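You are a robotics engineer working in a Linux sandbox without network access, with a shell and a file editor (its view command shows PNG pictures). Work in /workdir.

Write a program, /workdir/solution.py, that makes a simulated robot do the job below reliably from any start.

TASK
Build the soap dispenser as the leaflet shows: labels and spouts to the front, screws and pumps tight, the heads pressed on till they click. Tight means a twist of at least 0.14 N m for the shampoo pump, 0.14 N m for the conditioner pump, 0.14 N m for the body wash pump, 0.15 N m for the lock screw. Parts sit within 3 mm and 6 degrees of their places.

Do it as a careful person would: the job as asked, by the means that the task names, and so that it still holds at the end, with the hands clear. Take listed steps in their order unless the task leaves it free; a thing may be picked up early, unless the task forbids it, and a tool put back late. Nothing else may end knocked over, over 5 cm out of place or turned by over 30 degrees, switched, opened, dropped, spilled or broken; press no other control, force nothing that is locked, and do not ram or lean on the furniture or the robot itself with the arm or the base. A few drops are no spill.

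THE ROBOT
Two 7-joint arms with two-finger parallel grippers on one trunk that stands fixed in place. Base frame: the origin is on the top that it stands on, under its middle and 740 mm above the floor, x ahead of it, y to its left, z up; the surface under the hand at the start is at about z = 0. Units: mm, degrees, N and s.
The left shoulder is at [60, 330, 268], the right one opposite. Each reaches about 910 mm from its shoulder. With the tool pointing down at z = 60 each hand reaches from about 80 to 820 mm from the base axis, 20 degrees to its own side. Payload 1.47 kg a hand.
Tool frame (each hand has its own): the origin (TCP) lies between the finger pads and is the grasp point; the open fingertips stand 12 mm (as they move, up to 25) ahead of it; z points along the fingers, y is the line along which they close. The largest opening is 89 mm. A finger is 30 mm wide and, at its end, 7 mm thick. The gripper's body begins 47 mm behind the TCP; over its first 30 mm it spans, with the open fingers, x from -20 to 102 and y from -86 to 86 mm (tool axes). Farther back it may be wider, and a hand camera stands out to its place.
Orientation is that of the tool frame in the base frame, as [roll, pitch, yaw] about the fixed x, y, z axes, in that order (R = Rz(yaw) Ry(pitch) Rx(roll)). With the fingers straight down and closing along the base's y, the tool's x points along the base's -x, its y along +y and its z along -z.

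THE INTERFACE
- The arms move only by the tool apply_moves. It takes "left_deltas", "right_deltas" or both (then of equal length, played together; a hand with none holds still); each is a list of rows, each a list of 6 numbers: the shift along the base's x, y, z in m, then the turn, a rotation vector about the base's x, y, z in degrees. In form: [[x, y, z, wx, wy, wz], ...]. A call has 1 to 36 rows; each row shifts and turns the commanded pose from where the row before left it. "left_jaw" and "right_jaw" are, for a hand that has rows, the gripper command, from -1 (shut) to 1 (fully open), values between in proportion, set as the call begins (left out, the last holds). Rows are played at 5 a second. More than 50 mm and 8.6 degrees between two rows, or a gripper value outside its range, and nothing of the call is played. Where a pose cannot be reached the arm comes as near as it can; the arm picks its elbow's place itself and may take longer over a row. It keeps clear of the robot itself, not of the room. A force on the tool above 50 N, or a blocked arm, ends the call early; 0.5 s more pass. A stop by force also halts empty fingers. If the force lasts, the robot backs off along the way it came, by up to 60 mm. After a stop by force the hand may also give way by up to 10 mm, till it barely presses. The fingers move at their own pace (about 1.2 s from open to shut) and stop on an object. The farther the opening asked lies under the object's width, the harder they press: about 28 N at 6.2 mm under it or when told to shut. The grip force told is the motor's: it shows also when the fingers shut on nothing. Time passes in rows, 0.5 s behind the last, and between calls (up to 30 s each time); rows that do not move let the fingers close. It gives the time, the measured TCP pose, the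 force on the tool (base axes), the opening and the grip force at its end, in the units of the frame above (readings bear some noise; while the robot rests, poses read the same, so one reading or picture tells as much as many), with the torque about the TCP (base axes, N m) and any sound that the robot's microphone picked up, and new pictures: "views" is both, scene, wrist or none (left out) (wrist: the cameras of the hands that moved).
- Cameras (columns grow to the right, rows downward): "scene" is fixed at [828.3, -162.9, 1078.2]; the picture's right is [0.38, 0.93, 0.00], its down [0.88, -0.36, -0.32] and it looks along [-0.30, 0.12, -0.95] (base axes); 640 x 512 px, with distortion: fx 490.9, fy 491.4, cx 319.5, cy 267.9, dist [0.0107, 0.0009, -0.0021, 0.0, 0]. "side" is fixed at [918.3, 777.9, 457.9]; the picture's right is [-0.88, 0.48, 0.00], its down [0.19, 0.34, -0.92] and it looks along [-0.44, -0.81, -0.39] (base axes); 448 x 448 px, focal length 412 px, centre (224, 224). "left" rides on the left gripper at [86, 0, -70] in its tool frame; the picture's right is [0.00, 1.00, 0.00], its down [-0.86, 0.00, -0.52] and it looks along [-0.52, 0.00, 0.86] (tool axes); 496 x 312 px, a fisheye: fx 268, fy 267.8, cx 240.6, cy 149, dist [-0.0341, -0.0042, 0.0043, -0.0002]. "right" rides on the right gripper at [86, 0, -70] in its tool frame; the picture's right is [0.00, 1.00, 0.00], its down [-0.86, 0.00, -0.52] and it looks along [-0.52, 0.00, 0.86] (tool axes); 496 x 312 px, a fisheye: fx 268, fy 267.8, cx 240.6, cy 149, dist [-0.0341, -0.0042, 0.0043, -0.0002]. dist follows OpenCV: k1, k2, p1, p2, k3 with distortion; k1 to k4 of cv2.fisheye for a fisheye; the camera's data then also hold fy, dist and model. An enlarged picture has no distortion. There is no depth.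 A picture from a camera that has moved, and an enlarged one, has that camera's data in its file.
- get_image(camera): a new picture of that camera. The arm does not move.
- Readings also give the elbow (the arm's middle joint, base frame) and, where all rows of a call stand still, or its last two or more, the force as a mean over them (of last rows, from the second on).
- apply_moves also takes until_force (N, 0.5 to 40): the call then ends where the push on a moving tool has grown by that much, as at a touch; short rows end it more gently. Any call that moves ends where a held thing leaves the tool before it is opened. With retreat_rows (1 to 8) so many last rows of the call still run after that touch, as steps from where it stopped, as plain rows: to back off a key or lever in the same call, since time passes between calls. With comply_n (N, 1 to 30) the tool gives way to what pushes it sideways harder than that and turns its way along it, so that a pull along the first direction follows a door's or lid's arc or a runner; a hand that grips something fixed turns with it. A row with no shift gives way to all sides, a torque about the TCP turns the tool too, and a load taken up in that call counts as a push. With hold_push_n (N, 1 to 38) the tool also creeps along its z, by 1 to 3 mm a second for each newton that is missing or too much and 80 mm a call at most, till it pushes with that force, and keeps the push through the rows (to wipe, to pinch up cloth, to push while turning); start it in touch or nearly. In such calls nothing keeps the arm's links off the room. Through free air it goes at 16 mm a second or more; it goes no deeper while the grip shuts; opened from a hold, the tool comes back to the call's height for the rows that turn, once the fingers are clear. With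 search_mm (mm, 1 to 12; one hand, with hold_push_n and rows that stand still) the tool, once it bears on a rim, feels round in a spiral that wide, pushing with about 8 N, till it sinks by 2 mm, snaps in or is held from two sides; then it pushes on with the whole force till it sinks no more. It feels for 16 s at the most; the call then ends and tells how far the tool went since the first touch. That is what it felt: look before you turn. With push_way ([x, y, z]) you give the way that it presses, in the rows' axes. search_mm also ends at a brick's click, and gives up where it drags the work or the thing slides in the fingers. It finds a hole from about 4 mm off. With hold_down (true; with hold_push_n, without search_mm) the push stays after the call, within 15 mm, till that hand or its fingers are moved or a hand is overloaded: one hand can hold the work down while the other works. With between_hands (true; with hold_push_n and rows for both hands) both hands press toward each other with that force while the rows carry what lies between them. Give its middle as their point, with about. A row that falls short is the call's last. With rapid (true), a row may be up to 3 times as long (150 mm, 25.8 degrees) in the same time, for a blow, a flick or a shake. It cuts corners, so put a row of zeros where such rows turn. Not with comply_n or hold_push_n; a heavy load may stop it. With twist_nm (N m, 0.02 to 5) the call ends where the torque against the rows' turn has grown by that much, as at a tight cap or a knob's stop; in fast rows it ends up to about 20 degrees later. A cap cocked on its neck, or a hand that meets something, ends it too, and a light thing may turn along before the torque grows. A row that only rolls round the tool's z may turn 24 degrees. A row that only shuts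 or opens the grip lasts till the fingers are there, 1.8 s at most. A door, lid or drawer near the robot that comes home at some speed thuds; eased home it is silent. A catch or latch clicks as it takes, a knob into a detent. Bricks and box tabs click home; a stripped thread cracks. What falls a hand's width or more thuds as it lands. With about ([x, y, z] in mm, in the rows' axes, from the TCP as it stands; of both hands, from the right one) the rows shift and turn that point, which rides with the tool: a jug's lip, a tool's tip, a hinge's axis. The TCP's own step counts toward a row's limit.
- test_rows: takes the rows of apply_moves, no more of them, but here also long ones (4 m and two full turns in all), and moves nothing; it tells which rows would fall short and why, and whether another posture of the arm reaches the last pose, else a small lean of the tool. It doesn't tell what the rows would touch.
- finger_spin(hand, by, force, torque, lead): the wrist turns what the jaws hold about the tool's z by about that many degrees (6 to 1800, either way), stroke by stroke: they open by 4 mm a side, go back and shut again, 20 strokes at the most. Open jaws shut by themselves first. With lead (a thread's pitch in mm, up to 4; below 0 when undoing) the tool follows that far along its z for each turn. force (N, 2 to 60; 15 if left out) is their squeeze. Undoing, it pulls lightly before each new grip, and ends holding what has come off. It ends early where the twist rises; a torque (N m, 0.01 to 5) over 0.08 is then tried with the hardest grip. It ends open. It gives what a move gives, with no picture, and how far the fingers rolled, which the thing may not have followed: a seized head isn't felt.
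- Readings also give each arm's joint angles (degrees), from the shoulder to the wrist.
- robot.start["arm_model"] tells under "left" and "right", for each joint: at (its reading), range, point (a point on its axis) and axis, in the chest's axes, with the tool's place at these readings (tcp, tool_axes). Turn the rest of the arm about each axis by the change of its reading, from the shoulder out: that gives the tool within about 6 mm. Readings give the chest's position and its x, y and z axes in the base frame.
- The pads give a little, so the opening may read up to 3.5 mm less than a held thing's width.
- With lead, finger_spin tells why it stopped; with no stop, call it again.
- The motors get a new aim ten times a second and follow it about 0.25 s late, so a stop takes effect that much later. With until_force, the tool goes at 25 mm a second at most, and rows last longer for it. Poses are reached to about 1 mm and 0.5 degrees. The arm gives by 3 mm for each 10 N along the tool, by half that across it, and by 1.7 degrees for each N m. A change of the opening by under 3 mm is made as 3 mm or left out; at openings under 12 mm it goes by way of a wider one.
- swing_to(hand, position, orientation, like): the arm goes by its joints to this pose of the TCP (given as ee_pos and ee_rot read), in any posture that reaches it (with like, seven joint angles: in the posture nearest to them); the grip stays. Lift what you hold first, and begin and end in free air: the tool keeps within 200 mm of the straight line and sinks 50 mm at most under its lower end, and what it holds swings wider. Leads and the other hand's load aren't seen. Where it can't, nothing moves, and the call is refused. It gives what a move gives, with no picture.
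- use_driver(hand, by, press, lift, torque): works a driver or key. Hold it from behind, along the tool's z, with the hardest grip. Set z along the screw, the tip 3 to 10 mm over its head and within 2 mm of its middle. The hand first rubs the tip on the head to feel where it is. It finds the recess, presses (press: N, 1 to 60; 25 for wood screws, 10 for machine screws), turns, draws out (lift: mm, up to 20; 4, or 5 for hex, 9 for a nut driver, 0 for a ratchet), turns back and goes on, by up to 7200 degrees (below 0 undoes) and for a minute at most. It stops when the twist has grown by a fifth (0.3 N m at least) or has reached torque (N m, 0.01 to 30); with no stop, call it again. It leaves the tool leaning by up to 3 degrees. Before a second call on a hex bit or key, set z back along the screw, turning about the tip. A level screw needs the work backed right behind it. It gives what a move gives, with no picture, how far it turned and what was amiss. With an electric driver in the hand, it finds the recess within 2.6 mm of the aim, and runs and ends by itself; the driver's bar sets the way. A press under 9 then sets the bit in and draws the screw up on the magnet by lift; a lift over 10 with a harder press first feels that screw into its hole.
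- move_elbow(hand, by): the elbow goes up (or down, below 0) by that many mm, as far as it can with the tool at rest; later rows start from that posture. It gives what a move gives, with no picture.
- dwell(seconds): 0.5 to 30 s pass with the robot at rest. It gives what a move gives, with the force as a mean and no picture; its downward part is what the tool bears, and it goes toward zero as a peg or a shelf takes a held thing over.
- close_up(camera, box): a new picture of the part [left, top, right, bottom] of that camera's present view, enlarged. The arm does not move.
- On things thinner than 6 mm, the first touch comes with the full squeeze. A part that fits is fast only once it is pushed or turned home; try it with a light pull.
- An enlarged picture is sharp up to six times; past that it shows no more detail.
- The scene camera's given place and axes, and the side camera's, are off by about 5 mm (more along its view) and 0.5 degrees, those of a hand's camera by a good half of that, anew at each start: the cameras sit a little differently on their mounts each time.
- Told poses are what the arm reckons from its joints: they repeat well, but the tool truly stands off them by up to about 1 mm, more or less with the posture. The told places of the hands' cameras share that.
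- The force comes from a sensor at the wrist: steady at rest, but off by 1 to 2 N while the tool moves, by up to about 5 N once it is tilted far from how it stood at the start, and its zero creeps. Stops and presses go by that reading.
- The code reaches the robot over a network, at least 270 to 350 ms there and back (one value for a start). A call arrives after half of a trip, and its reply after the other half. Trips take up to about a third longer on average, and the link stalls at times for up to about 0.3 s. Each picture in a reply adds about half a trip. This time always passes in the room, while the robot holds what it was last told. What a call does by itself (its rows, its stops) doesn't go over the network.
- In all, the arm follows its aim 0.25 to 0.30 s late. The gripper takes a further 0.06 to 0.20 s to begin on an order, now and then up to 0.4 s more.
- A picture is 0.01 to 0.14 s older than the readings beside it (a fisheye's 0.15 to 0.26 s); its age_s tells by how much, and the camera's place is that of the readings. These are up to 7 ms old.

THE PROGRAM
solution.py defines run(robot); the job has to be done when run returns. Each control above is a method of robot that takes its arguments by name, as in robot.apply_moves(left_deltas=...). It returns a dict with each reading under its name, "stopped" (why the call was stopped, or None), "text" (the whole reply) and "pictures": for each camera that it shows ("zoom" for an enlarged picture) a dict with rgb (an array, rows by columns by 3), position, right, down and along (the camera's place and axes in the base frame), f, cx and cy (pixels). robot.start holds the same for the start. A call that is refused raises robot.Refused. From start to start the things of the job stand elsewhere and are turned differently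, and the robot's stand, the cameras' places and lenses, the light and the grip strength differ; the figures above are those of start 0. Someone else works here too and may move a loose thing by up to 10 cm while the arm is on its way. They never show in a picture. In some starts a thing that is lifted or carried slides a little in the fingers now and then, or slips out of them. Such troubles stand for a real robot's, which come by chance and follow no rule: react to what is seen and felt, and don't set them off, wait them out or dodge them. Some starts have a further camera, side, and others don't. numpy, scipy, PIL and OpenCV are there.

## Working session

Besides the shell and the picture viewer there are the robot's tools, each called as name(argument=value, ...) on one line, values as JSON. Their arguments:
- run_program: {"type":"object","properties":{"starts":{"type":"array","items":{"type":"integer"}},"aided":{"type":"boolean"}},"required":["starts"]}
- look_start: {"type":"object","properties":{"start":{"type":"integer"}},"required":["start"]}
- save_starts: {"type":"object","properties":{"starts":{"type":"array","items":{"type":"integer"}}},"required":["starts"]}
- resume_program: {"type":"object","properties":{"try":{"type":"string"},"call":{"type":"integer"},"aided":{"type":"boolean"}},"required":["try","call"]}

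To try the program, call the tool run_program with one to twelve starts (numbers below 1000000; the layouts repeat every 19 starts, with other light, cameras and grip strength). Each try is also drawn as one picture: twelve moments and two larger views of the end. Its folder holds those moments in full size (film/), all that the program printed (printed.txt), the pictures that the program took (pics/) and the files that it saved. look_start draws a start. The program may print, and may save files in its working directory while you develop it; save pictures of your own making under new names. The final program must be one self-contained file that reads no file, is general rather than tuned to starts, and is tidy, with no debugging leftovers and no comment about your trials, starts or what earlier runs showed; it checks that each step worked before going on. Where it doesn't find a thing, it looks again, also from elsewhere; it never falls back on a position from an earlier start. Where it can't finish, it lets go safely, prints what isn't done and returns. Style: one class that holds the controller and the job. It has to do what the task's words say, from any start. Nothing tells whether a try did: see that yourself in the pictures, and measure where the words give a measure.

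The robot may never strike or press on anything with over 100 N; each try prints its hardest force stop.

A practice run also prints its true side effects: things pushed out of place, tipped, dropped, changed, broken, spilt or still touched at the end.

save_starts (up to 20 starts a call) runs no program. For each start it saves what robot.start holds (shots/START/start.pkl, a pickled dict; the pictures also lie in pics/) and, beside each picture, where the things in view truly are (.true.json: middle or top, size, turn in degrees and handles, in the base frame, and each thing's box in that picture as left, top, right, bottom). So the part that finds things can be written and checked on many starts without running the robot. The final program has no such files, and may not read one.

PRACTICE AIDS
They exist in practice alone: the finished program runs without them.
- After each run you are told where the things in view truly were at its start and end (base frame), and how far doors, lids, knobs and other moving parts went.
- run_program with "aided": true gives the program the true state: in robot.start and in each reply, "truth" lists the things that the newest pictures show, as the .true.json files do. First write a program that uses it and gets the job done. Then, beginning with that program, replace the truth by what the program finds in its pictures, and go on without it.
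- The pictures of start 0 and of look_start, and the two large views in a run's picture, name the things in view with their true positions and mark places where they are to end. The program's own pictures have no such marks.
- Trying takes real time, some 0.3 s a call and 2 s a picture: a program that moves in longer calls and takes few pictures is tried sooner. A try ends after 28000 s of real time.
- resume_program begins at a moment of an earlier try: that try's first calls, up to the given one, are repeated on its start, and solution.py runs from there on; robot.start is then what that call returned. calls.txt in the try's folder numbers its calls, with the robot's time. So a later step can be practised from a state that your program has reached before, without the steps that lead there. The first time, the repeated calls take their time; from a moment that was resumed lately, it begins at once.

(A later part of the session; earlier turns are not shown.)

```bash
cd /workdir; cat /tmp/headchk.txt | head -60; for n in 228 237 244 238; do echo == $n; cut -c1-220 runs/024_start$n/log.txt | head -70 | tail -45; done
```

```text
226 orange s/550_zoom 0.80->0.79 spin -0 | s/553_zoom 0.81->0.82 spin -0 | s/571_zoom 0.89->0.90 spin +0
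226 green /597_right 0.58->0.76 spin -1 | s/600_zoom 0.53->0.85 spin -25 | s/617_zoom 0.66->0.68 spin +6
226 blue s/644_zoom 0.66->0.83 spin -1 | s/647_zoom 0.59->0.85 spin -1 | s/663_zoom 0.63->0.88 spin -1
209 orange s/600_zoom 0.68->0.82 spin +1 | s/604_zoom 0.78->0.84 spin +1 | s/622_zoom 0.88->0.92 spin +1
209 green s/631_zoom 0.84->0.84 spin -0 | s/634_zoom 0.81->0.83 spin +0 | s/652_zoom 0.87->0.89 spin +0
209 blue s/667_zoom 0.80->0.83 spin +0 | s/670_zoom 0.80->0.88 spin +1 | s/686_zoom 0.88->0.90 spin +0
211 orange s/630_zoom 0.73->0.80 spin +1 | s/633_zoom 0.79->0.81 spin -0 | s/649_zoom 0.88->0.88 spin -0
211 green s/658_left 0.61->0.63 spin +0 | s/661_zoom 0.77->0.81 spin -0 | s/678_zoom 0.80->0.88 spin -1
211 blue s/690_zoom 0.29->0.58 spin -5 | s/710_zoom 0.57->0.56 spin -0 | s/726_zoom 0.85->0.84 spin -0
215 orange s/566_zoom 0.79->0.83 spin +0 | s/570_zoom 0.85->0.86 spin +0 | s/586_zoom 0.89->0.90 spin +0
215 green s/595_zoom 0.45->0.78 spin +8 | s/598_zoom 0.80->0.80 spin +0 | s/616_zoom 0.83->0.87 spin +1
215 blue s/625_zoom 0.59->0.78 spin -2 | s/628_zoom 0.66->0.85 spin -2 | s/645_zoom 0.73->0.93 spin -2
216 orange s/564_zoom 0.68->0.71 spin +1 | s/567_zoom 0.60->0.77 spin +1 | s/587_zoom 0.88->0.89 spin +0
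216 green s/600_zoom 0.33->0.35 spin +9 | s/620_zoom 0.54->0.57 spin +0 | s/638_zoom 0.64->0.69 spin -1
216 blue s/647_zoom 0.70->0.75 spin -1 | s/650_zoom 0.84->0.85 spin +0 | s/666_zoom 0.83->0.86 spin +0
217 orange s/610_zoom 0.87->0.87 spin -0 | s/613_zoom 0.88->0.89 spin -0 | s/630_zoom 0.91->0.91 spin -0
217 green s/642_zoom 0.27->0.30 spin -15 | s/662_zoom 0.92->0.92 spin +0 | s/677_zoom 0.83->0.83 spin -0
217 blue s/686_zoom 0.49->0.77 spin -1 | s/689_zoom 0.73->0.81 spin -0 | s/706_zoom 0.76->0.92 spin -2
218 orange s/572_zoom 0.49->0.75 spin -1 | s/575_zoom 0.58->0.82 spin -1 | s/592_zoom 0.88->0.89 spin +0
218 green s/617_zoom 0.81->0.80 spin +0 | s/620_zoom 0.79->0.82 spin +0 | s/636_zoom 0.85->0.90 spin +1
218 blue s/646_zoom 0.72->0.73 spin -0 | s/649_zoom 0.75->0.75 spin +0 | s/667_zoom 0.89->0.89 spin +0
219 orange s/589_zoom 0.84->0.89 spin +1 | s/593_zoom 0.87->0.88 spin -0 | s/609_zoom 0.92->0.92 spin +0
219 green s/619_left 0.46->0.65 spin +1 | s/622_zoom 0.58->0.78 spin +1 | s/643_zoom 0.81->0.89 spin +1
219 blue s/655_zoom 0.39->0.37 spin -19 | s/678_zoom 0.57->0.57 spin +0 | s/694_zoom 0.74->0.81 spin +1
223 orange s/645_zoom 0.71->0.69 spin +0 | s/648_zoom 0.64->0.63 spin +0 | s/664_zoom 0.71->0.85 spin +1
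223 green s/673_left 0.54->0.65 spin +2 | s/677_zoom 0.59->0.62 spin +0 | s/692_zoom 0.67->0.82 spin +2
223 blue s/701_zoom 0.72->0.74 spin -0 | s/704_zoom 0.77->0.76 spin +0 | s/720_zoom 0.85->0.86 spin -0
224 orange s/644_left 0.62->0.64 spin -0 | s/647_zoom 0.74->0.74 spin -0 | s/664_zoom 0.83->0.83 spin -0
224 green s/678_zoom 0.26->0.39 spin +17 | s/698_zoom 0.56->0.67 spin -1 | s/712_zoom 0.74->0.87 spin -1
224 blue s/727_zoom 0.42->0.53 spin +8 | s/748_zoom 0.50->0.86 spin +2 | s/762_zoom 0.74->0.84 spin +1
225 orange s/552_zoom 0.50->0.78 spin -0 | s/555_zoom 0.79->0.85 spin -1 | s/573_zoom 0.80->0.89 spin -1
225 green s/582_left 0.49->0.60 spin +1 | s/586_zoom 0.59->0.73 spin +1 | s/605_zoom 0.77->0.85 spin +1
225 blue s/614_zoom 0.72->0.72 spin +0 | s/617_zoom 0.73->0.78 spin +0 | s/637_zoom 0.78->0.81 spin +0
== 228
[25 520] find pan [ 565.06 -356.29    4.     82.72    0.  ] [0.88 0.68 0.56 0.55]
[25 525] find key [601.04 396.04   4.    92.52   0.  ] [0.7  0.5  0.49 0.46]
[25 531] find orange flask [ 407.94 -250.47    4.     81.65    0.  ] [0.82 0.52 0.49 0.41]
[25 541] find green flask [ 386.5  -418.96    4.     81.47    0.  ] [0.73 0.49 0.4  0.39]
[25 549] find blue flask [ 397.22 -334.72    4.     80.97    0.  ] [0.78 0.47 0.33 0.26]
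[25 560] find orange pump [392.   297.06  11.     0.     0.  ] [0.76 0.54 0.39 0.39]
[25 567] find green pump [389.54 352.76  11.     0.     0.  ] [0.75 0.48 0.42 0.38]
[25 579] find blue pump [394.58 241.33  11.     0.     0.  ] [0.77 0.47 0.36 0.36]
[25 594] find orange head [474.16 347.67   4.    94.21   0.  ] [0.75 0.53 0.53 0.52]
[25 608] find green head [469.68 215.64   4.     2.02   0.  ] [0.73 0.55 0.44 0.42]
[25 621] find blue head [467.39 275.64   4.     1.76   0.  ] [0.75 0.61 0.55 0.52]
[25 623] STEP the orange flask t102
[26 690]     r 23  t138 [ 452.7 -256.7  183.7] y-8 l0.4 F [ 0.  -0.1  0.1] T [ 0.02 -0.01 -0.01] gap 88.9 0.2 J [-12, -11, 22, 136, 5, 54, 14]  
[27 694]   fit0 label [ 408.2  -251.3     4.     82.62    0.  ] d [-0.78 -0.38  0.    0.    0.    0.98] score 0.86
[27 694] front [ 408.2  -251.3     4.     82.62    0.  ]
[27 696] PLAN orange flask right w46 take 0.1 lean 0 wound 70 cost 0.1 
[28 709]     r 16 {'right_jaw': 0.2584269662921348} t144 [ 407.8 -250.6  177.1] y83 l0.1 F [0.1 0.  0.2] T [0.01 0.01 0.  ] gap 55.9 0.0 J [2, -19, 10, 144, 4, 54, -73]  
[29 712]   fit1 orange flask [ 407.98 -250.78    4.     82.04    0.  ] d [ 0.49  0.28  0.    0.    0.   -0.58] score 0.83
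[30 716]     r 2  t146 [ 408.1 -250.5  158.5] y82 l0.4 F [0.2 0.  0.3] T [0.01 0.01 0.  ] gap 55.9 0.1 J [2, -16, 11, 146, 4, 51, -72]  
[31 726]     r 14 {'until_force': 6} t149 [ 408.4 -250.6   93.7] y82 l0.4 F [ 0.2 -0.1  0.3] T [0.03 0.01 0.01] gap 55.9 0.0 J [2, -8, 11, 150, 2, 38, -71]  
[32 729]     r 4 {'until_force': 3} t151 [ 408.3 -250.6   90.4] y82 l0.4 F [0.  0.  0.3] T [ 0.    0.   -0.01] gap 55.9 0.0 J [2, -7, 11, 150, 2, 37, -71]  
[33 736]     r 3 {'right_jaw': -1.0} t153 [ 408.4 -250.6   90.6] y82 l0.4 F [0.1 0.1 0.4] T [-0.01  0.01 -0.01] gap 46.0 27.1 J [2, -7, 11, 150, 2, 37, -71]  
[34 742]       TRUE shampoo flask [408.0, -251.0, 87.0] 82.0 tilt 0
[34 742]     r 4 {'until_force': 7} t154 [ 408.2 -250.4  110.5] y82 l0.3 F [-0.2  0.  -0.3] T [ 0.01 -0.06  0.  ] gap 46.0 26.9 J [2, -10, 11, 149, 3, 41, -71]  
[35 754]       TRUE shampoo flask [490.0, -55.0, 118.0] 102.0 tilt 0
[35 754]     r 13  t158 [489.4 -54.6 141.2] y102 l0.1 F [ 0.  -0.1 -0.3] T [ 0.02 -0.02 -0.01] gap 46.0 27.1 J [11, 14, 23, 115, -7, 52, -64]  
[36 758] moved 1.1
[36 758]   fit2 held orange flask [489.97 -56.68  53.87 102.     0.61] d [-1.01  0.04  0.05 -0.04  0.4  -0.08] score 0.74
[36 759]   fit3 stand [496.42   9.48   0.   102.21   0.  ] d [-0.08 -0.29  0.    0.    0.   -0.01] score 0.79
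[37 769]       TRUE shampoo flask [490.0, -56.0, 98.0] 102.0 tilt 0
[37 769]     r 3  t162 [489.5 -55.1 121. ] y102 l0.2 F [ 0.   0.1 -0.3] T [-0.01 -0.02  0.  ] gap 46.0 27.6 J [12, 16, 22, 116, -8, 49, -64]  
[38 774]       TRUE shampoo flask [490.0, -55.0, 88.0] 102.0 tilt 0
[38 774]     r 4 {'until_force': 4.0} t164 [490.3 -54.7 111.6] y102 l0.2 F [-0.1 -0.2 -0.1] T [ 0.04 -0.03 -0.01] gap 46.0 27.1 J [12, 17, 22, 117, -9, 48, -63]  
[39 777] moved 0.6
[39 777]   fit4 held orange flask [490.37 -55.43  24.4  102.05   0.14] d [ 0.61 -0.11  0.04 -0.14 -0.27 -0.04] score 0.81
[39 777]   fit5 stand [496.64   9.08   0.   102.25   0.  ] d [-0.44 -0.13  0.    0.    0.    0.04] score 0.84
[40 783]       TRUE shampoo flask [490.0, -55.0, 87.0] 102.0 tilt 1
[40 783]     r 2  t166 [489.6 -54.9 110.3] y102 l0.3 F [ 0.3 -0.1 -0.2] T [ 0.02  0.02 -0.01] gap 46.0 27.3 J [12, 17, 22, 117, -8, 47, -64]  
[41 796]       TRUE shampoo flask [490.0, -55.0, 73.0] 102.0 tilt 0
[41 796]     r 16 {'until_force': 3} t170 [490.  -54.5  96.7] y102 l0.3 F [ 0.  -0.1  2.4] T [0.   0.02 0.  ] gap 46.0 27.6 J [12, 19, 22, 118, -9, 45, -63]  
[41 796] short orange flask [0. 0.] -0.9
[42 801]     r 3 {'right_jaw': 0.2584269662921348} t172 [489.4 -54.9  95.2] y102 l0.3 F [ 0.1 -0.1  0.1] T [ 0.03 -0.01 -0.02] gap 56.4 0.1 J [12, 19, 22, 118, -9, 45, -63]  
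[43 805]     r 4  t174 [489.5 -55.1 140.1] y102 l0.3 F [0.  0.  0.2] T [ 0.01 -0.01  0.  ] gap 56.4 0.0 J [11, 14, 23, 115, -7, 51, -65]  
[44 808]   fit6 orange flask [489.82 -54.76   9.62 102.74   0.  ] d [ 1.06  0.21 -0.38  0.    0.    0.48] score 0.90
[44 808] seated orange flask 0.9 [ 1.06  0.21 -0.38  0.    0.    0.48]
== 237
[27 612] find yoke [ 551.08 -265.29   14.     91.95    0.  ] [0.72 0.54 0.53 0.47]
[27 623] find grid [596.24 315.35   4.    92.8    0.  ] [0.96 0.77 0.74 0.66]
[27 634] find pan [ 625.77 -262.92    4.     91.96    0.  ] [0.9  0.72 0.63 0.56]
[27 637] find key [644.73 447.82   4.    92.06   0.  ] [0.68 0.62 0.5  0.41]
[27 643] find key [644.54 447.68   4.    93.19   0.  ] [0.68 0.62 0.45 0.42]
[27 650] find orange flask [ 453.48 -183.62    4.      1.66    0.  ] [0.86 0.46 0.43 0.4 ]
[27 657] find green flask [ 459.32 -353.53    4.      0.57    0.  ] [0.82 0.44 0.43 0.38]
[27 664] find blue flask [ 456.42 -268.54    4.      1.41    0.  ] [0.83 0.49 0.37 0.29]
[27 671] find orange pump [435.69 347.94  11.     0.     0.  ] [0.77 0.77 0.38 0.36]
[27 677] find green pump [433.  403.8  11.    0.    0. ] [0.72 0.72 0.44 0.4 ]
[27 681] find blue pump [438.47 292.13  11.     0.     0.  ] [0.78 0.76 0.38 0.38]
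[27 684] find orange head [508.74 386.77   4.     1.37   0.  ] [0.75 0.56 0.54 0.53]
[27 687] find green head [514.11 266.79   4.     1.51   0.  ] [0.74 0.58 0.44 0.42]
[27 691] find blue head [522.22 304.82   4.    63.71   0.  ] [0.72 0.71 0.62 0.56]
[27 692] STEP the orange flask t108
[28 755]     r 22  t144 [ 497.2 -181.4  184.1] y2 l0.0 F [-0.2  0.1  0. ] T [-0.01 -0.03  0.  ] gap 88.8 0.0 J [-2, 1, 20, 123, 0, 56, 18]  
[29 759]     r 3  t146 [ 498.4 -182.   185.1] y2 l0.0 F [-0.1 -0.1 -0.2] T [ 0.02 -0.01  0.  ] gap 88.8 0.0 J [-2, 2, 20, 123, -1, 56, 18]  
[30 761]   fit0 label [ 453.08 -184.05    4.     91.24    0.  ] d [-0.42  0.41  0.    0.    0.   -0.42] score 0.87
[30 761] front [ 453.08 -184.05    4.     91.24    0.  ]
[30 762] PLAN orange flask left w46 take 0.0 lean 0 wound -36 cost 0.0 
[31 771]     r 14  t151 [ 328.9 -541.2  330.6] y-38 l0.3 F [ 0.  -0.2 -0.2] T [0.04 0.   0.  ] gap 88.8 0.1 J [-27, -27, -9, 125, -4, 82, 4]  
[32 775]     l move_elbow {'hand': 'left', 'by': 100} t153 [330.  539.4 329.8] y38 l0.1 F [-0.2  0.1  0.1] T [-0.02 -0.02 -0.03] gap 88.8 0.1 J [-35, -27, -2, 126, -1, 81, 1]  
[33 788]     l 23 {'left_jaw': 0.2584269662921348} t159 [ 453.3 -184.   177.7] y-89 l0.0 F [-0.2  0.   0.1] T [ 0.01 -0.02 -0.03] gap 55.9 0.1 J [28, 44, 40, 70, -28, 75, -22]  
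[34 790]   fit1 orange flask [ 453.13 -184.48    4.     91.3     0.  ] d [-0.43 -0.04  0.    0.    0.    0.05] score 0.91
[35 794]     l 2  t161 [ 453.3 -184.6  159.6] y-89 l0.1 F [-0.1 -0.3  0.4] T [ 0.04  0.   -0.03] gap 55.9 0.1 J [28, 45, 39, 72, -28, 72, -22]  
[36 803]     l 14 {'until_force': 6} t165 [ 452.7 -184.8   93.8] y-89 l0.1 F [0.  0.1 0.2] T [-0.02  0.02 -0.04] gap 55.9 0.0 J [28, 49, 37, 76, -30, 64, -20]  
[37 806]     l 4 {'until_force': 3} t167 [ 453.1 -185.1   91.5] y-89 l0.0 F [-0.2 -0.1  0.6] T [ 0.01 -0.01 -0.02] gap 55.9 0.0 J [28, 49, 37, 77, -30, 64, -20]  
[38 813]       TRUE shampoo flask [453.0, -184.0, 67.0] 91.0 tilt 0
[38 813]     l 3 {'left_jaw': -1.0} t169 [ 453.  -185.1   91.6] y-89 l0.0 F [-0.3 -0.1  0.8] T [ 0.04  0.   -0.02] gap 46.1 27.4 J [28, 49, 37, 77, -30, 64, -20]  
[39 819]       TRUE shampoo flask [453.0, -185.0, 87.0] 91.0 tilt 0
[39 819]     l 4 {'until_force': 7} t170 [ 452.8 -185.5  111.8] y-89 l0.0 F [ 0.1  0.1 -0.3] T [-0.01  0.03 -0.03] gap 46.1 27.3 J [28, 48, 38, 75, -30, 66, -21]  
[40 833]       TRUE shampoo flask [606.0, -14.0, 117.0] 153.0 tilt 0
[40 833]     l 15  t174 [606.6 -13.9 141.9] y-27 l0.1 F [-0.1 -0.1 -0.1] T [ 0.01  0.   -0.02] gap 46.1 27.2 J [14, 42, 27, 75, -19, 67, 15]  
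[41 838] moved 0.3
[41 838]   fit2 held orange flask [606.89 -13.91  54.54 152.83   0.31] d [-0.25  0.01  0.01  0.06  0.2  -0.05] score 0.82
[41 838]   fit3 stand [560.27  31.7    0.   153.08   0.  ] d [-0.39  0.4   0.    0.    0.   -0.01] score 0.76
[42 852]       TRUE shampoo flask [606.0, -14.0, 97.0] 153.0 tilt 0
[42 852]     l 3  t179 [606.3 -14.1 121.4] y-27 l0.1 F [-0.2  0.3  0. ] T [-0.04  0.   -0.03] gap 46.1 27.4 J [14, 43, 26, 77, -20, 64, 16]  
[43 858]       TRUE shampoo flask [607.0, -14.0, 87.0] 153.0 tilt 0
[43 858]     l 4 {'until_force': 4.0} t181 [607.1 -14.5 112. ] y-27 l0.1 F [-0.3 -0.2 -0.3] T [ 0.02 -0.03 -0.02] gap 46.1 27.0 J [14, 44, 26, 77, -20, 63, 16]  
[44 862] moved 0.3
[44 862]   fit4 held orange flask [607.37 -14.57  24.54 153.3    0.35] d [-0.3   0.07  0.02  0.08  0.23 -0.06] score 0.83
[44 862]   fit5 stand [560.53  31.69   0.   152.97   0.  ] d [-0.23 -0.1   0.    0.    0.   -0.11] score 0.90
[45 869]       TRUE shampoo flask [606.0, -14.0, 86.0] 153.0 tilt 0
[45 869]     l 2  t183 [605.9 -14.6 110.3] y-27 l0.1 F [ 0.  -0.1 -0.4] T [ 0.    0.01 -0.01] gap 46.1 27.5 J [14, 44, 26, 77, -20, 63, 16]  
== 244
[24 600] find key [631.39 453.77   4.    89.69   0.  ] [0.87 0.85 0.78 0.72]
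[24 606] find orange flask [ 431.33 -191.99    4.      1.69    0.  ] [0.87 0.77 0.52 0.4 ]
[24 611] find green flask [ 439.35 -361.08    4.      0.74    0.  ] [0.8  0.51 0.5  0.41]
[24 619] find blue flask [ 435.38 -276.52    4.      1.42    0.  ] [0.87 0.48 0.35 0.33]
[24 625] find orange pump [419.15 364.23  11.     0.     0.  ] [0.65 0.43 0.42 0.35]
[24 633] find orange pump [419.12 364.16  11.     0.     0.  ] [0.65 0.44 0.38 0.35]
[24 649] find orange pump [ 385.54 -338.43   13.82   89.26   88.93] [0.42 0.39 0.31 0.31]
[24 651] find green pump [419.43 419.83  11.     0.     0.  ] [0.68 0.68 0.41 0.39]
[24 656] find blue pump [419.1  308.34  11.     0.     0.  ] [0.7  0.36 0.34 0.34]
[24 659] find orange head [494.43 399.37   4.    -1.54   0.  ] [0.84 0.51 0.48 0.47]
[24 661] find green head [492.26 279.54   4.     1.82   0.  ] [0.75 0.45 0.42 0.42]
[24 663] find blue head [498.95 322.17   4.    73.68   0.  ] [0.71 0.56 0.52 0.45]
[24 663] STEP the orange flask t104
[25 718]     r move_elbow {'hand': 'right', 'by': 100} t136 [500.5  69.7 190.1] y154 l0.2 F [0.1 0.  0.8] T [0.01 0.03 0.01] gap 88.8 0.2 J [22, 28, 25, 89, -12, 66, -104]  
[26 731]     r 22  t141 [ 475.9 -190.6  184. ] y2 l0.1 F [0.3 0.  0.9] T [0.01 0.05 0.01] gap 88.8 0.0 J [12, -3, 6, 128, 0, 55, 17]  
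[27 733]   fit0 label [ 431.35 -192.94    4.     92.46    0.  ] d [-0.95  0.01  0.    0.    0.    0.78] score 0.86
[27 733] front [ 431.35 -192.94    4.     92.46    0.  ]
[27 734] PLAN orange flask left w46 take 0.0 lean 0 wound -33 cost 0.5 
[28 743]     r 13  t146 [ 329.5 -540.   330. ] y-38 l0.1 F [0.2 0.1 0.6] T [0.   0.04 0.01] gap 88.8 0.0 J [-11, -29, -20, 126, -10, 82, 10]  
[29 747]     l move_elbow {'hand': 'left', 'by': 100} t148 [330.4 539.7 330.2] y38 l0.1 F [ 0.2 -0.1 -0.3] T [0.03 0.03 0.01] gap 88.8 0.0 J [-22, -27, -13, 125, -6, 82, 6]  
[30 760]     l 23 {'left_jaw': 0.2584269662921348} t154 [ 431.1 -193.   176.1] y-88 l0.1 F [-0.2 -0.2 -0.6] T [ 0.02 -0.03  0.01] gap 56.0 0.0 J [35, 40, 29, 73, -19, 71, -23]  
[31 763]   fit1 orange flask [ 431.88 -192.79    4.     93.4     0.  ] d [ 0.13 -0.55  0.    0.    0.    0.94] score 0.88
[32 767]     l 2  t156 [ 432.1 -192.6  159.8] y-86 l0.2 F [ 0.1 -0.6  0. ] T [0.09 0.02 0.01] gap 56.0 0.1 J [35, 41, 29, 75, -20, 69, -21]  
[33 776]     l 14 {'until_force': 6} t160 [ 431.8 -193.1   94.7] y-86 l0.1 F [ 0.5 -0.3 -0.1] T [0.06 0.08 0.01] gap 56.0 0.0 J [36, 45, 27, 79, -22, 61, -20]  
[34 779]     l 4 {'until_force': 3} t162 [ 431.7 -193.    91.1] y-86 l0.1 F [ 0.1 -0.5 -0.2] T [0.08 0.01 0.01] gap 56.0 0.0 J [36, 45, 27, 80, -22, 61, -20]  
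[35 786]       TRUE shampoo flask [431.0, -193.0, 67.0] 93.0 tilt 0
[35 786]     l 3 {'left_jaw': -1.0} t164 [ 431.8 -193.1   91.4] y-86 l0.1 F [ 0.  -0.5  0. ] T [0.09 0.02 0.01] gap 46.0 27.3 J [36, 45, 27, 80, -22, 61, -20]  
[36 793]       TRUE shampoo flask [431.0, -193.0, 88.0] 93.0 tilt 0
[36 793]     l 4 {'until_force': 7} t165 [ 432.1 -193.1  112.2] y-86 l0.1 F [-0.1 -0.4 -0.5] T [ 0.06 -0.01  0.  ] gap 46.0 27.3 J [36, 43, 28, 79, -21, 63, -20]  
[37 819]       TRUE shampoo flask [569.0, 104.0, 118.0] -106.0 tilt 0
[37 819]     l 27  t172 [569.6 105.  141.8] y74 l0.2 F [-0.1 -0.5 -0.8] T [ 0.08 -0.01  0.01] gap 46.0 27.0 J [24, 22, 0, 103, 0, 55, 98]  
[38 824] moved 0.7
[38 824]   fit2 held orange flask [ 569.3   104.72   54.48 -105.52    0.45] d [ 0.62  0.26  0.02 -0.01 -0.34  0.02] score 0.83
[38 824]   fit3 stand [ 535.8    51.23    0.   -105.38    0.  ] d [-0.78  0.54  0.    0.    0.   -0.02] score 0.70
[39 834]       TRUE shampoo flask [571.0, 105.0, 97.0] -105.0 tilt 0
[39 834]     l 3  t176 [571.6 105.8 121.8] y75 l0.1 F [ 0.  -0.3 -0.5] T [ 0.04 -0.01  0.02] gap 46.0 27.4 J [24, 23, 0, 104, 0, 52, 98]  
[40 838]       TRUE shampoo flask [572.0, 105.0, 88.0] -105.0 tilt 0
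[40 838]     l 3 {'until_force': 4.0} t177 [572.1 105.4 112. ] y75 l0.1 F [-0.4 -0.4 -0.2] T [ 0.07 -0.05  0.01] gap 46.0 27.2 J [24, 24, 0, 105, 0, 51, 98]  
[41 840] moved 0.4
[41 840]   fit4 held orange flask [ 572.14  105.55   24.28 -105.16    0.31] d [-0.08  0.12 -0.02 -0.12 -0.04 -0.1 ] score 0.82
[41 840]   fit5 stand [ 535.64   51.33    0.   -105.52    0.  ] d [-0.06 -0.18  0.    0.    0.   -0.14] score 0.80
[42 846]       TRUE shampoo flask [571.0, 105.0, 87.0] -106.0 tilt 0
[42 846]     l 2  t180 [570.6 105.5 110.8] y74 l0.4 F [-0.4 -0.2 -0.9] T [ 0.02 -0.06  0.01] gap 46.0 27.5 J [24, 24, 0, 105, 0, 50, 98]  
[43 859]       TRUE shampoo flask [571.0, 105.0, 73.0] -106.0 tilt 0
[43 859]     l 16 {'until_force': 3} t184 [571.6 105.2  97.3] y74 l0.4 F [-0.2 -0.2  0.1] T [ 0.02 -0.02  0.01] gap 46.0 27.3 J [24, 25, 0, 106, 0, 49, 98] stopped in row 16  
== 238
[27 552] find yoke [ 548.44 -410.62   14.     92.7     0.  ] [0.75 0.62 0.54 0.47]
[27 569] find grid [578.67 170.27   4.    90.58   0.  ] [0.96 0.77 0.77 0.7 ]
[27 579] find pan [ 623.11 -407.13    4.     92.73    0.  ] [0.92 0.92 0.8  0.67]
[27 588] find key [632.09 300.49   4.    90.65   0.  ] [0.69 0.62 0.54 0.47]
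[27 596] find orange flask [ 449.79 -330.12    4.      3.39    0.  ] [0.8  0.44 0.29 0.28]
[27 604] find green flask [ 457.94 -499.81    4.      2.44    0.  ] [0.82 0.49 0.4  0.4 ]
[27 612] find blue flask [ 453.84 -414.99    4.      2.44    0.  ] [0.85 0.44 0.31 0.26]
[27 620] find orange pump [419.76 208.98  11.     0.     0.  ] [0.77 0.54 0.4  0.39]
[27 628] find green pump [419.18 264.89  11.     0.     0.  ] [0.76 0.51 0.39 0.39]
[27 637] find blue pump [420.39 153.09  11.     0.     0.  ] [0.73 0.44 0.36 0.35]
[27 642] find orange head [494.03 244.94   4.    -0.31   0.  ] [0.82 0.52 0.5  0.48]
[27 648] find green head [495.06 125.11   4.     0.25   0.  ] [0.79 0.78 0.48 0.46]
[27 654] find blue head [494.55 185.07   4.    -0.22   0.  ] [0.82 0.49 0.47 0.46]
[27 655] STEP the orange flask t107
[28 724]     r 20  t142 [ 493.  -328.7  184.3] y4 l0.3 F [-0.5 -0.1 -0.1] T [ 0.   -0.09  0.01] gap 88.8 0.1 J [-24, -4, 24, 129, 2, 55, -6]  
[29 728]     r 3  t144 [ 494.9 -327.   185.4] y3 l0.2 F [-0.2 -0.1 -0.3] T [ 0.01 -0.03  0.01] gap 88.8 0.0 J [-24, -4, 24, 128, 2, 55, -4]  
[30 730]   fit0 label [ 449.65 -330.78    4.     91.95    0.  ] d [-0.65  0.18  0.    0.    0.   -1.44] score 0.86
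[30 730] front [ 449.65 -330.78    4.     91.95    0.  ]
[30 730] PLAN orange flask right w46 take 0.3 lean 0 wound -88 cost 0.1 
[31 741]     r 16 {'right_jaw': 0.2584269662921348} t150 [ 449.  -331.   177.4] y-88 l0.0 F [ 0.1 -0.1  0. ] T [0.01 0.01 0.  ] gap 56.0 0.0 J [-33, -14, 32, 138, 9, 54, 81]  
[32 745]   fit1 orange flask [ 448.74 -330.91    4.     92.46    0.  ] d [-0.1   0.91  0.    0.    0.    0.51] score 0.91
[33 748]     r 2  t152 [ 448.7 -330.9  158.3] y-88 l0.0 F [-0.4 -0.1  0.2] T [ 0.   -0.07  0.  ] gap 56.0 0.1 J [-33, -12, 32, 140, 8, 50, 81]  
[34 756]     r 14 {'until_force': 6} t156 [ 448.7 -330.5   93.7] y-88 l0.0 F [ 0.  -0.1  0.2] T [ 0.01 -0.01  0.01] gap 56.0 0.1 J [-33, -3, 34, 144, 2, 38, 86]  
[35 760]     r 4 {'until_force': 3} t158 [ 448.7 -330.6   90.8] y-88 l0.0 F [-0.3 -0.2  0.3] T [ 0.03 -0.04  0.  ] gap 56.0 0.1 J [-33, -2, 34, 144, 2, 37, 86]  
[36 767]     r 3 {'right_jaw': -1.0} t160 [ 448.9 -330.6   91. ] y-88 l0.0 F [-0.2 -0.3  0.4] T [ 0.05 -0.04  0.01] gap 46.0 27.1 J [-33, -2, 34, 144, 2, 37, 86]  
[37 774]       TRUE shampoo flask [449.0, -331.0, 87.0] 92.0 tilt 0
[37 774]     r 4 {'until_force': 7} t161 [ 448.6 -331.   111. ] y-88 l0.0 F [-0.3 -0.1 -0.4] T [ 0.02 -0.04  0.  ] gap 46.0 26.9 J [-33, -6, 33, 143, 4, 41, 84]  
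[38 798]       TRUE shampoo flask [568.0, -18.0, 118.0] -83.0 tilt 0
[38 798]     r 30  t168 [567.9 -18.1 141.9] y97 l0.1 F [-0.2 -0.1 -0.4] T [ 0.   -0.03  0.01] gap 46.0 27.7 J [-4, 37, 45, 91, -29, 64, -48]  
[39 804] moved 0.3
[39 804]   fit2 held orange flask [568.32 -17.62  54.55 -82.52   0.07] d [-0.27 -0.   -0.01  0.03  0.04  0.06] score 0.83
[39 804]   fit3 stand [557.54 -81.42   0.   -82.47   0.  ] d [-0.04  0.12  0.    0.    0.    0.01] score 0.72
[40 820]       TRUE shampoo flask [569.0, -17.0, 97.0] -83.0 tilt 0
[40 820]     r 3  t174 [569.4 -17.5 121. ] y97 l0.1 F [-0.2  0.  -0.3] T [-0.01 -0.03  0.  ] gap 46.0 26.8 J [-3, 39, 44, 92, -30, 62, -48]  
[41 825]       TRUE shampoo flask [569.0, -17.0, 87.0] -83.0 tilt 0
[41 825]     r 3 {'until_force': 4.0} t175 [569.5 -17.3 110.9] y97 l0.1 F [-0.3 -0.1 -0.5] T [ 0.02 -0.05  0.  ] gap 46.0 28.1 J [-2, 40, 44, 92, -30, 60, -48]  
[42 828] moved 0.5
[42 828]   fit4 held orange flask [570.11 -16.92  23.67 -82.51   0.03] d [-0.46  0.12  0.    0.07  0.11  0.06] score 0.85
[42 829]   fit5 stand [557.1  -81.42   0.   -82.71   0.  ] d [-0.06 -0.44  0.    0.    0.   -0.24] score 0.80
[43 837]       TRUE shampoo flask [568.0, -18.0, 87.0] -83.0 tilt 0
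[43 837]     r 2  t178 [568.3 -18.1 110.8] y97 l0.1 F [-0.4 -0.1 -0.5] T [ 0.02 -0.07  0.  ] gap 46.0 27.0 J [-3, 40, 44, 93, -30, 60, -47]  
[44 851]       TRUE shampoo flask [568.0, -17.0, 73.0] -83.0 tilt 0
[44 851]     r 16 {'until_force': 3} t183 [568.3 -17.6  96.9] y97 l0.1 F [-0.1 -0.1  0.7] T [ 0.03 -0.02  0.01] gap 46.0 27.2 J [-2, 41, 43, 93, -31, 59, -47] stopped in row 16  
[44 851] short orange flask [0. 0.] -0.7
[45 857]     r 3 {'right_jaw': 0.2584269662921348} t185 [568.3 -17.6  96.8] y97 l0.1 F [-0.2 -0.1  0. ] T [ 0.01 -0.04  0.  ] gap 56.4 0.1 J [-2, 41, 43, 93, -31, 59, -47]  
```

```bash
cd /workdir; wc -l src/*.py; cat dev/t14.py; diff dev/src_023/e_robot.py src/e_robot.py
```

```text
    81 src/a_geom.py
   380 src/b_vision.py
   229 src/c_parts.py
   169 src/d_search.py
  1218 src/e_robot.py
  2077 total
class T14(Dev):
    # layout: (x, y, yaw in the stand's frame, from high, with pan and grid)
    CASES={18:(8,94,1,0,0),6:(0,100,0,0,0),5:(0,0,0,0,0),0:(0,84,0,0,0),7:(-10,72,0,0,0),8:(0,-82,0,0,0),16:(0,98,12,0,0),
           10:(0,32,0,1,0),14:(0,50,10,1,0),2:(0,-8,0,1,1),9:(0,25,25,1,0),15:(30,-25,-20,1,1)}
    drop=None; case=None
    def insert(self,depth):
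        if self.load.name!='yoke' or not self.drop: return super().insert(depth)
        (x,y,yaw,high,_),self.drop=self.drop,None; hand=self.load.hand
        p=self.places['stand']@flat(x,y,0,yaw)
        if self.case==5:
            t=self.places['flask tray']; p=max((t@flat(s*147,0,0,90) for s in(-1,1)),key=lambda q:q[1,3])
        p=min(turned(p,180),key=lambda q:abs(wrist_turn(hand,self.tool_for(q)))); R=self.reliefs()
        z=[175] if high else [z for z in range(20,176,10) if strain(hand,self.tool_for(shift(z=z)@p),56,10,R)<np.inf]+[175]
        log('DROP from',z[0],xyzw(p)); self.travel(hand,self.tool_for(shift(z=z[0])@p)); self.jaws(hand,56); self.dropped(p)
        self.places['yoke'],self.load=self.home,None
        raise Failed('dropped on purpose')
    def dropped(self,p): pass
    def recover(self,needed):
        if needed!='yoke': return super().recover(needed)
        if not self.load: self.seek(self.overview(),needed)
    def trial(self):
        c=self.CASES[self.case]
        self.only('finding',*(('pan','grid') if c[4] else ()),'flask'); self.home=self.places['yoke']
        if not c[4]:
            self.only('yoke'); log('FIRST SEAT',self.truth.get('bottle yoke'))
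            self.places['yoke']=self.pose_of('yoke'); del self.mounted['yoke']
        self.drop=c; self.only('yoke')
    def clear(self):
        if self.load: super().clear()
@guarded
def run(robot):
    b=T14(robot); b.cap=640; b.case=b.layout(); log('LAYOUT',b.case); b.trial(); log('END',f"t{b.state['t']:.0f}",b.truth.get('bottle yoke'))
27a28,30
> # A stroke of the tool with this opening that moves a hemmed-in part; it should then lie at the pose.
> Stroke = namedtuple("Stroke", "cost hand opening start end pose")
> 
456,458c459,466
<         poses = [fit(views, model, start, (12, 12, 12, 0, tilt, spin), others, 2.0, pivot)[0] for start in starts]
<         poses = [refine(views, model, each, pivot, (2, 2, 2, slack, 4, spin), others) for each in poses]
<         return best_of((each, agreement(views, model, each, others)) for each in poses)
---
>         fits = []
>         for start in starts:
>             near = fit(views, model, start, (12, 12, 12, 0, tilt, spin), others, 2.0, pivot)[0]
>             near = refine(views, model, near, pivot, (2, 2, 2, slack, 4, spin), others)
>             fits.append((near, agreement(views, model, near, others)))
>             if upright(pose) and fits[-1][1] > CLEAR + 0.1:
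>                 break
>         return best_of(fits)
469c477
<                 pose = flat(*pose[:3, 3], yaw_of(pose))
---
>                 pose = flat(*pose[:2, 3], max(pose[2, 3], TRAY_FLOOR * self.on_tray(pose[:3, 3])), yaw_of(pose))
473a482,487
>     def find_again(self, name):
>         """Measures a part that may have moved."""
>         if name in LONG_PARTS:  # moved along itself, it would look much the same from near by
>             self.seek(self.overview(), name)
>         self.examine(name)
> 
511c525
<         if kind_of(name) == "head":  # it may turn between the pads
---
>         if kind_of(name) == "head" and not widely:  # it may turn between the pads, which only a close view shows
533,536c547,550
<     def strains(self, name, options, poses, reliefs):
<         """For each hand and hold, the least strain with the part at one of the poses, and that pose."""
<         rise = HANDLING[kind_of(name)].depth + 35
<         table = np.array([[strain(hand, pose @ hold.pose, hold.opening, rise, reliefs) for pose in poses]
---
>     def strains(self, name, options, poses, reliefs, above=0):
>         """For each hand and hold, the least strain with the part at or above one of the poses, and that pose."""
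>         rise, lift = HANDLING[kind_of(name)].depth + 35 - above, shift(z=above)
>         table = np.array([[strain(hand, lift @ pose @ hold.pose, hold.opening, rise, reliefs) for pose in poses]
540c554
<     def ease(self, name, pose, reliefs):
---
>     def ease(self, name, pose, reliefs, dearest=np.inf):
542c556
<         options = [(hand, hold) for hand in SIDES for hold in holds(kind_of(name))]
---
>         options = [(hand, hold) for hand in SIDES for hold in holds(kind_of(name)) if hold.cost < dearest]
575c589
<         costs, goals = self.strains(name, options, seats, reliefs)
---
>         costs, goals = self.strains(name, options, seats, reliefs, HANDLING[kind].glide)
621,623c635
<             if name in LONG_PARTS:  # moved along itself, it would look much the same from so near
<                 self.seek(self.overview(), name)
<             self.examine(name)
---
>             self.find_again(name)
625c637,638
<                 if name in SCREWS and not upright(self.places[name]) and self.hindrance(name) == np.inf:
---
>                 lying = name == "yoke" or name in SCREWS and not upright(self.places[name])
>                 if lying and self.hindrance(name) == np.inf:
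647,648c660,661
<     def shove(self, name):
<         """Pushes a lying screw with one finger, sideways or back, to where it can be gripped."""
---
>     def pushes(self, name):
>         """The strokes that push a lying screw with one finger, sideways or back."""
650d662
<         options = [(np.inf, None, None, None, None)]
663c675
<             push = shift(*distance * frame[:3, 0])
---
>             pushed = shift(*distance * frame[:3, 0]) @ pose
665,669c677,705
<                 options.append((cost + min(self.ease(name, push @ pose, reliefs), 20) - distance / 30 + abs(aside) / 4,
<                                 *way, push))
<         cost, gap, start, end, push = min(options, key=lambda option: option[0])
<         self.note("shove", cost, hand, gap, start, end)
<         if cost == np.inf:
---
>                 cost += min(self.ease(name, pushed, reliefs), 20) - distance / 30 + abs(aside) / 4
>                 yield Stroke(cost, hand, *way, pushed)
> 
>     def pulls(self, name):
>         """The strokes that pull the yoke with a corner of the shut fingers in one of its holes."""
>         reliefs, pose, hooks = self.reliefs(name), self.places[name], []
>         for hand, hole, yaw, pitch in product(SIDES, (0, -1, 1), range(0, 360, 30), (-40, -28, 28, 40)):
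>             tool = grasp(apply(pose, [hole * POCKET_PITCH, 0, 0]) + [0, 0, 7.4], yaw, pitch, 0,
>                          np.sign(pitch) * (2 - CORNER))
>             hooks.append((strain(hand, tool, 0, 30, reliefs) + 5 * abs(hole), hand, tool))
>         hooks.sort(key=lambda hook: hook[0])
>         points = apply(pose, surface(YOKE))
>         level = np.maximum(points[:, 2], ground(reliefs[0], points)) + 1.5
>         for way, distance in product(np.insert(COMPASS, 2, 0, 1), (20, 30, 40, 55, 75)):
>             if any((ground(reliefs[0], points + gone * way) > level).any() for gone in range(4, distance + 4, 4)):
>                 continue
>             floor, pull = ground(reliefs[0], points + distance * way).max(), shift(*(distance + 4) * way)
>             short, pulled = (flat(*(pose[:3, 3] + gone * way)[:2], floor, yaw_of(pose))
>                              for gone in (distance - 7, distance))
>             ease = max(self.ease(name, each, reliefs, MAKESHIFT) for each in (short, pulled)) + floor / 2
>             # Pulled the way that it leans, the fingers' corner meets the hole with its steep side.
>             for cost, hand, tool in [hook for hook in hooks if hook[2][:3, 2] @ way < 0.1][:8]:
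>                 cost += strain(hand, pull @ tool, 0, 30, reliefs) + min(ease + distance / 40, 30 - distance / 10)
>                 yield Stroke(cost, hand, 0, tool, pull @ tool, pulled)
> 
>     def shove(self, name):
>         """Moves a hemmed-in part over the floor to where it can be gripped."""
>         strokes = [each for each in (self.pulls if name == "yoke" else self.pushes)(name) if each.cost < np.inf]
>         if not strokes:
671c707,709
<         self.travel(hand, shift(z=35) @ start, gap)
---
>         hand, opening, start, end, pose = min(strokes, key=lambda stroke: stroke.cost)[1:]
>         self.note("shove", min(each.cost for each in strokes), hand, opening, start, end)
>         self.travel(hand, shift(z=35) @ start, opening)
675,676c713,714
<         self.places[name] = push @ pose
<         self.examine(name)
---
>         self.places[name] = pose
>         self.find_again(name)
845c883
<         spin = 0 if HANDLING[kind].period == 30 else 20 if kind == "head" else 3
---
>         spin = 0 if HANDLING[kind].period == 30 else 45 if kind == "head" else 3
```

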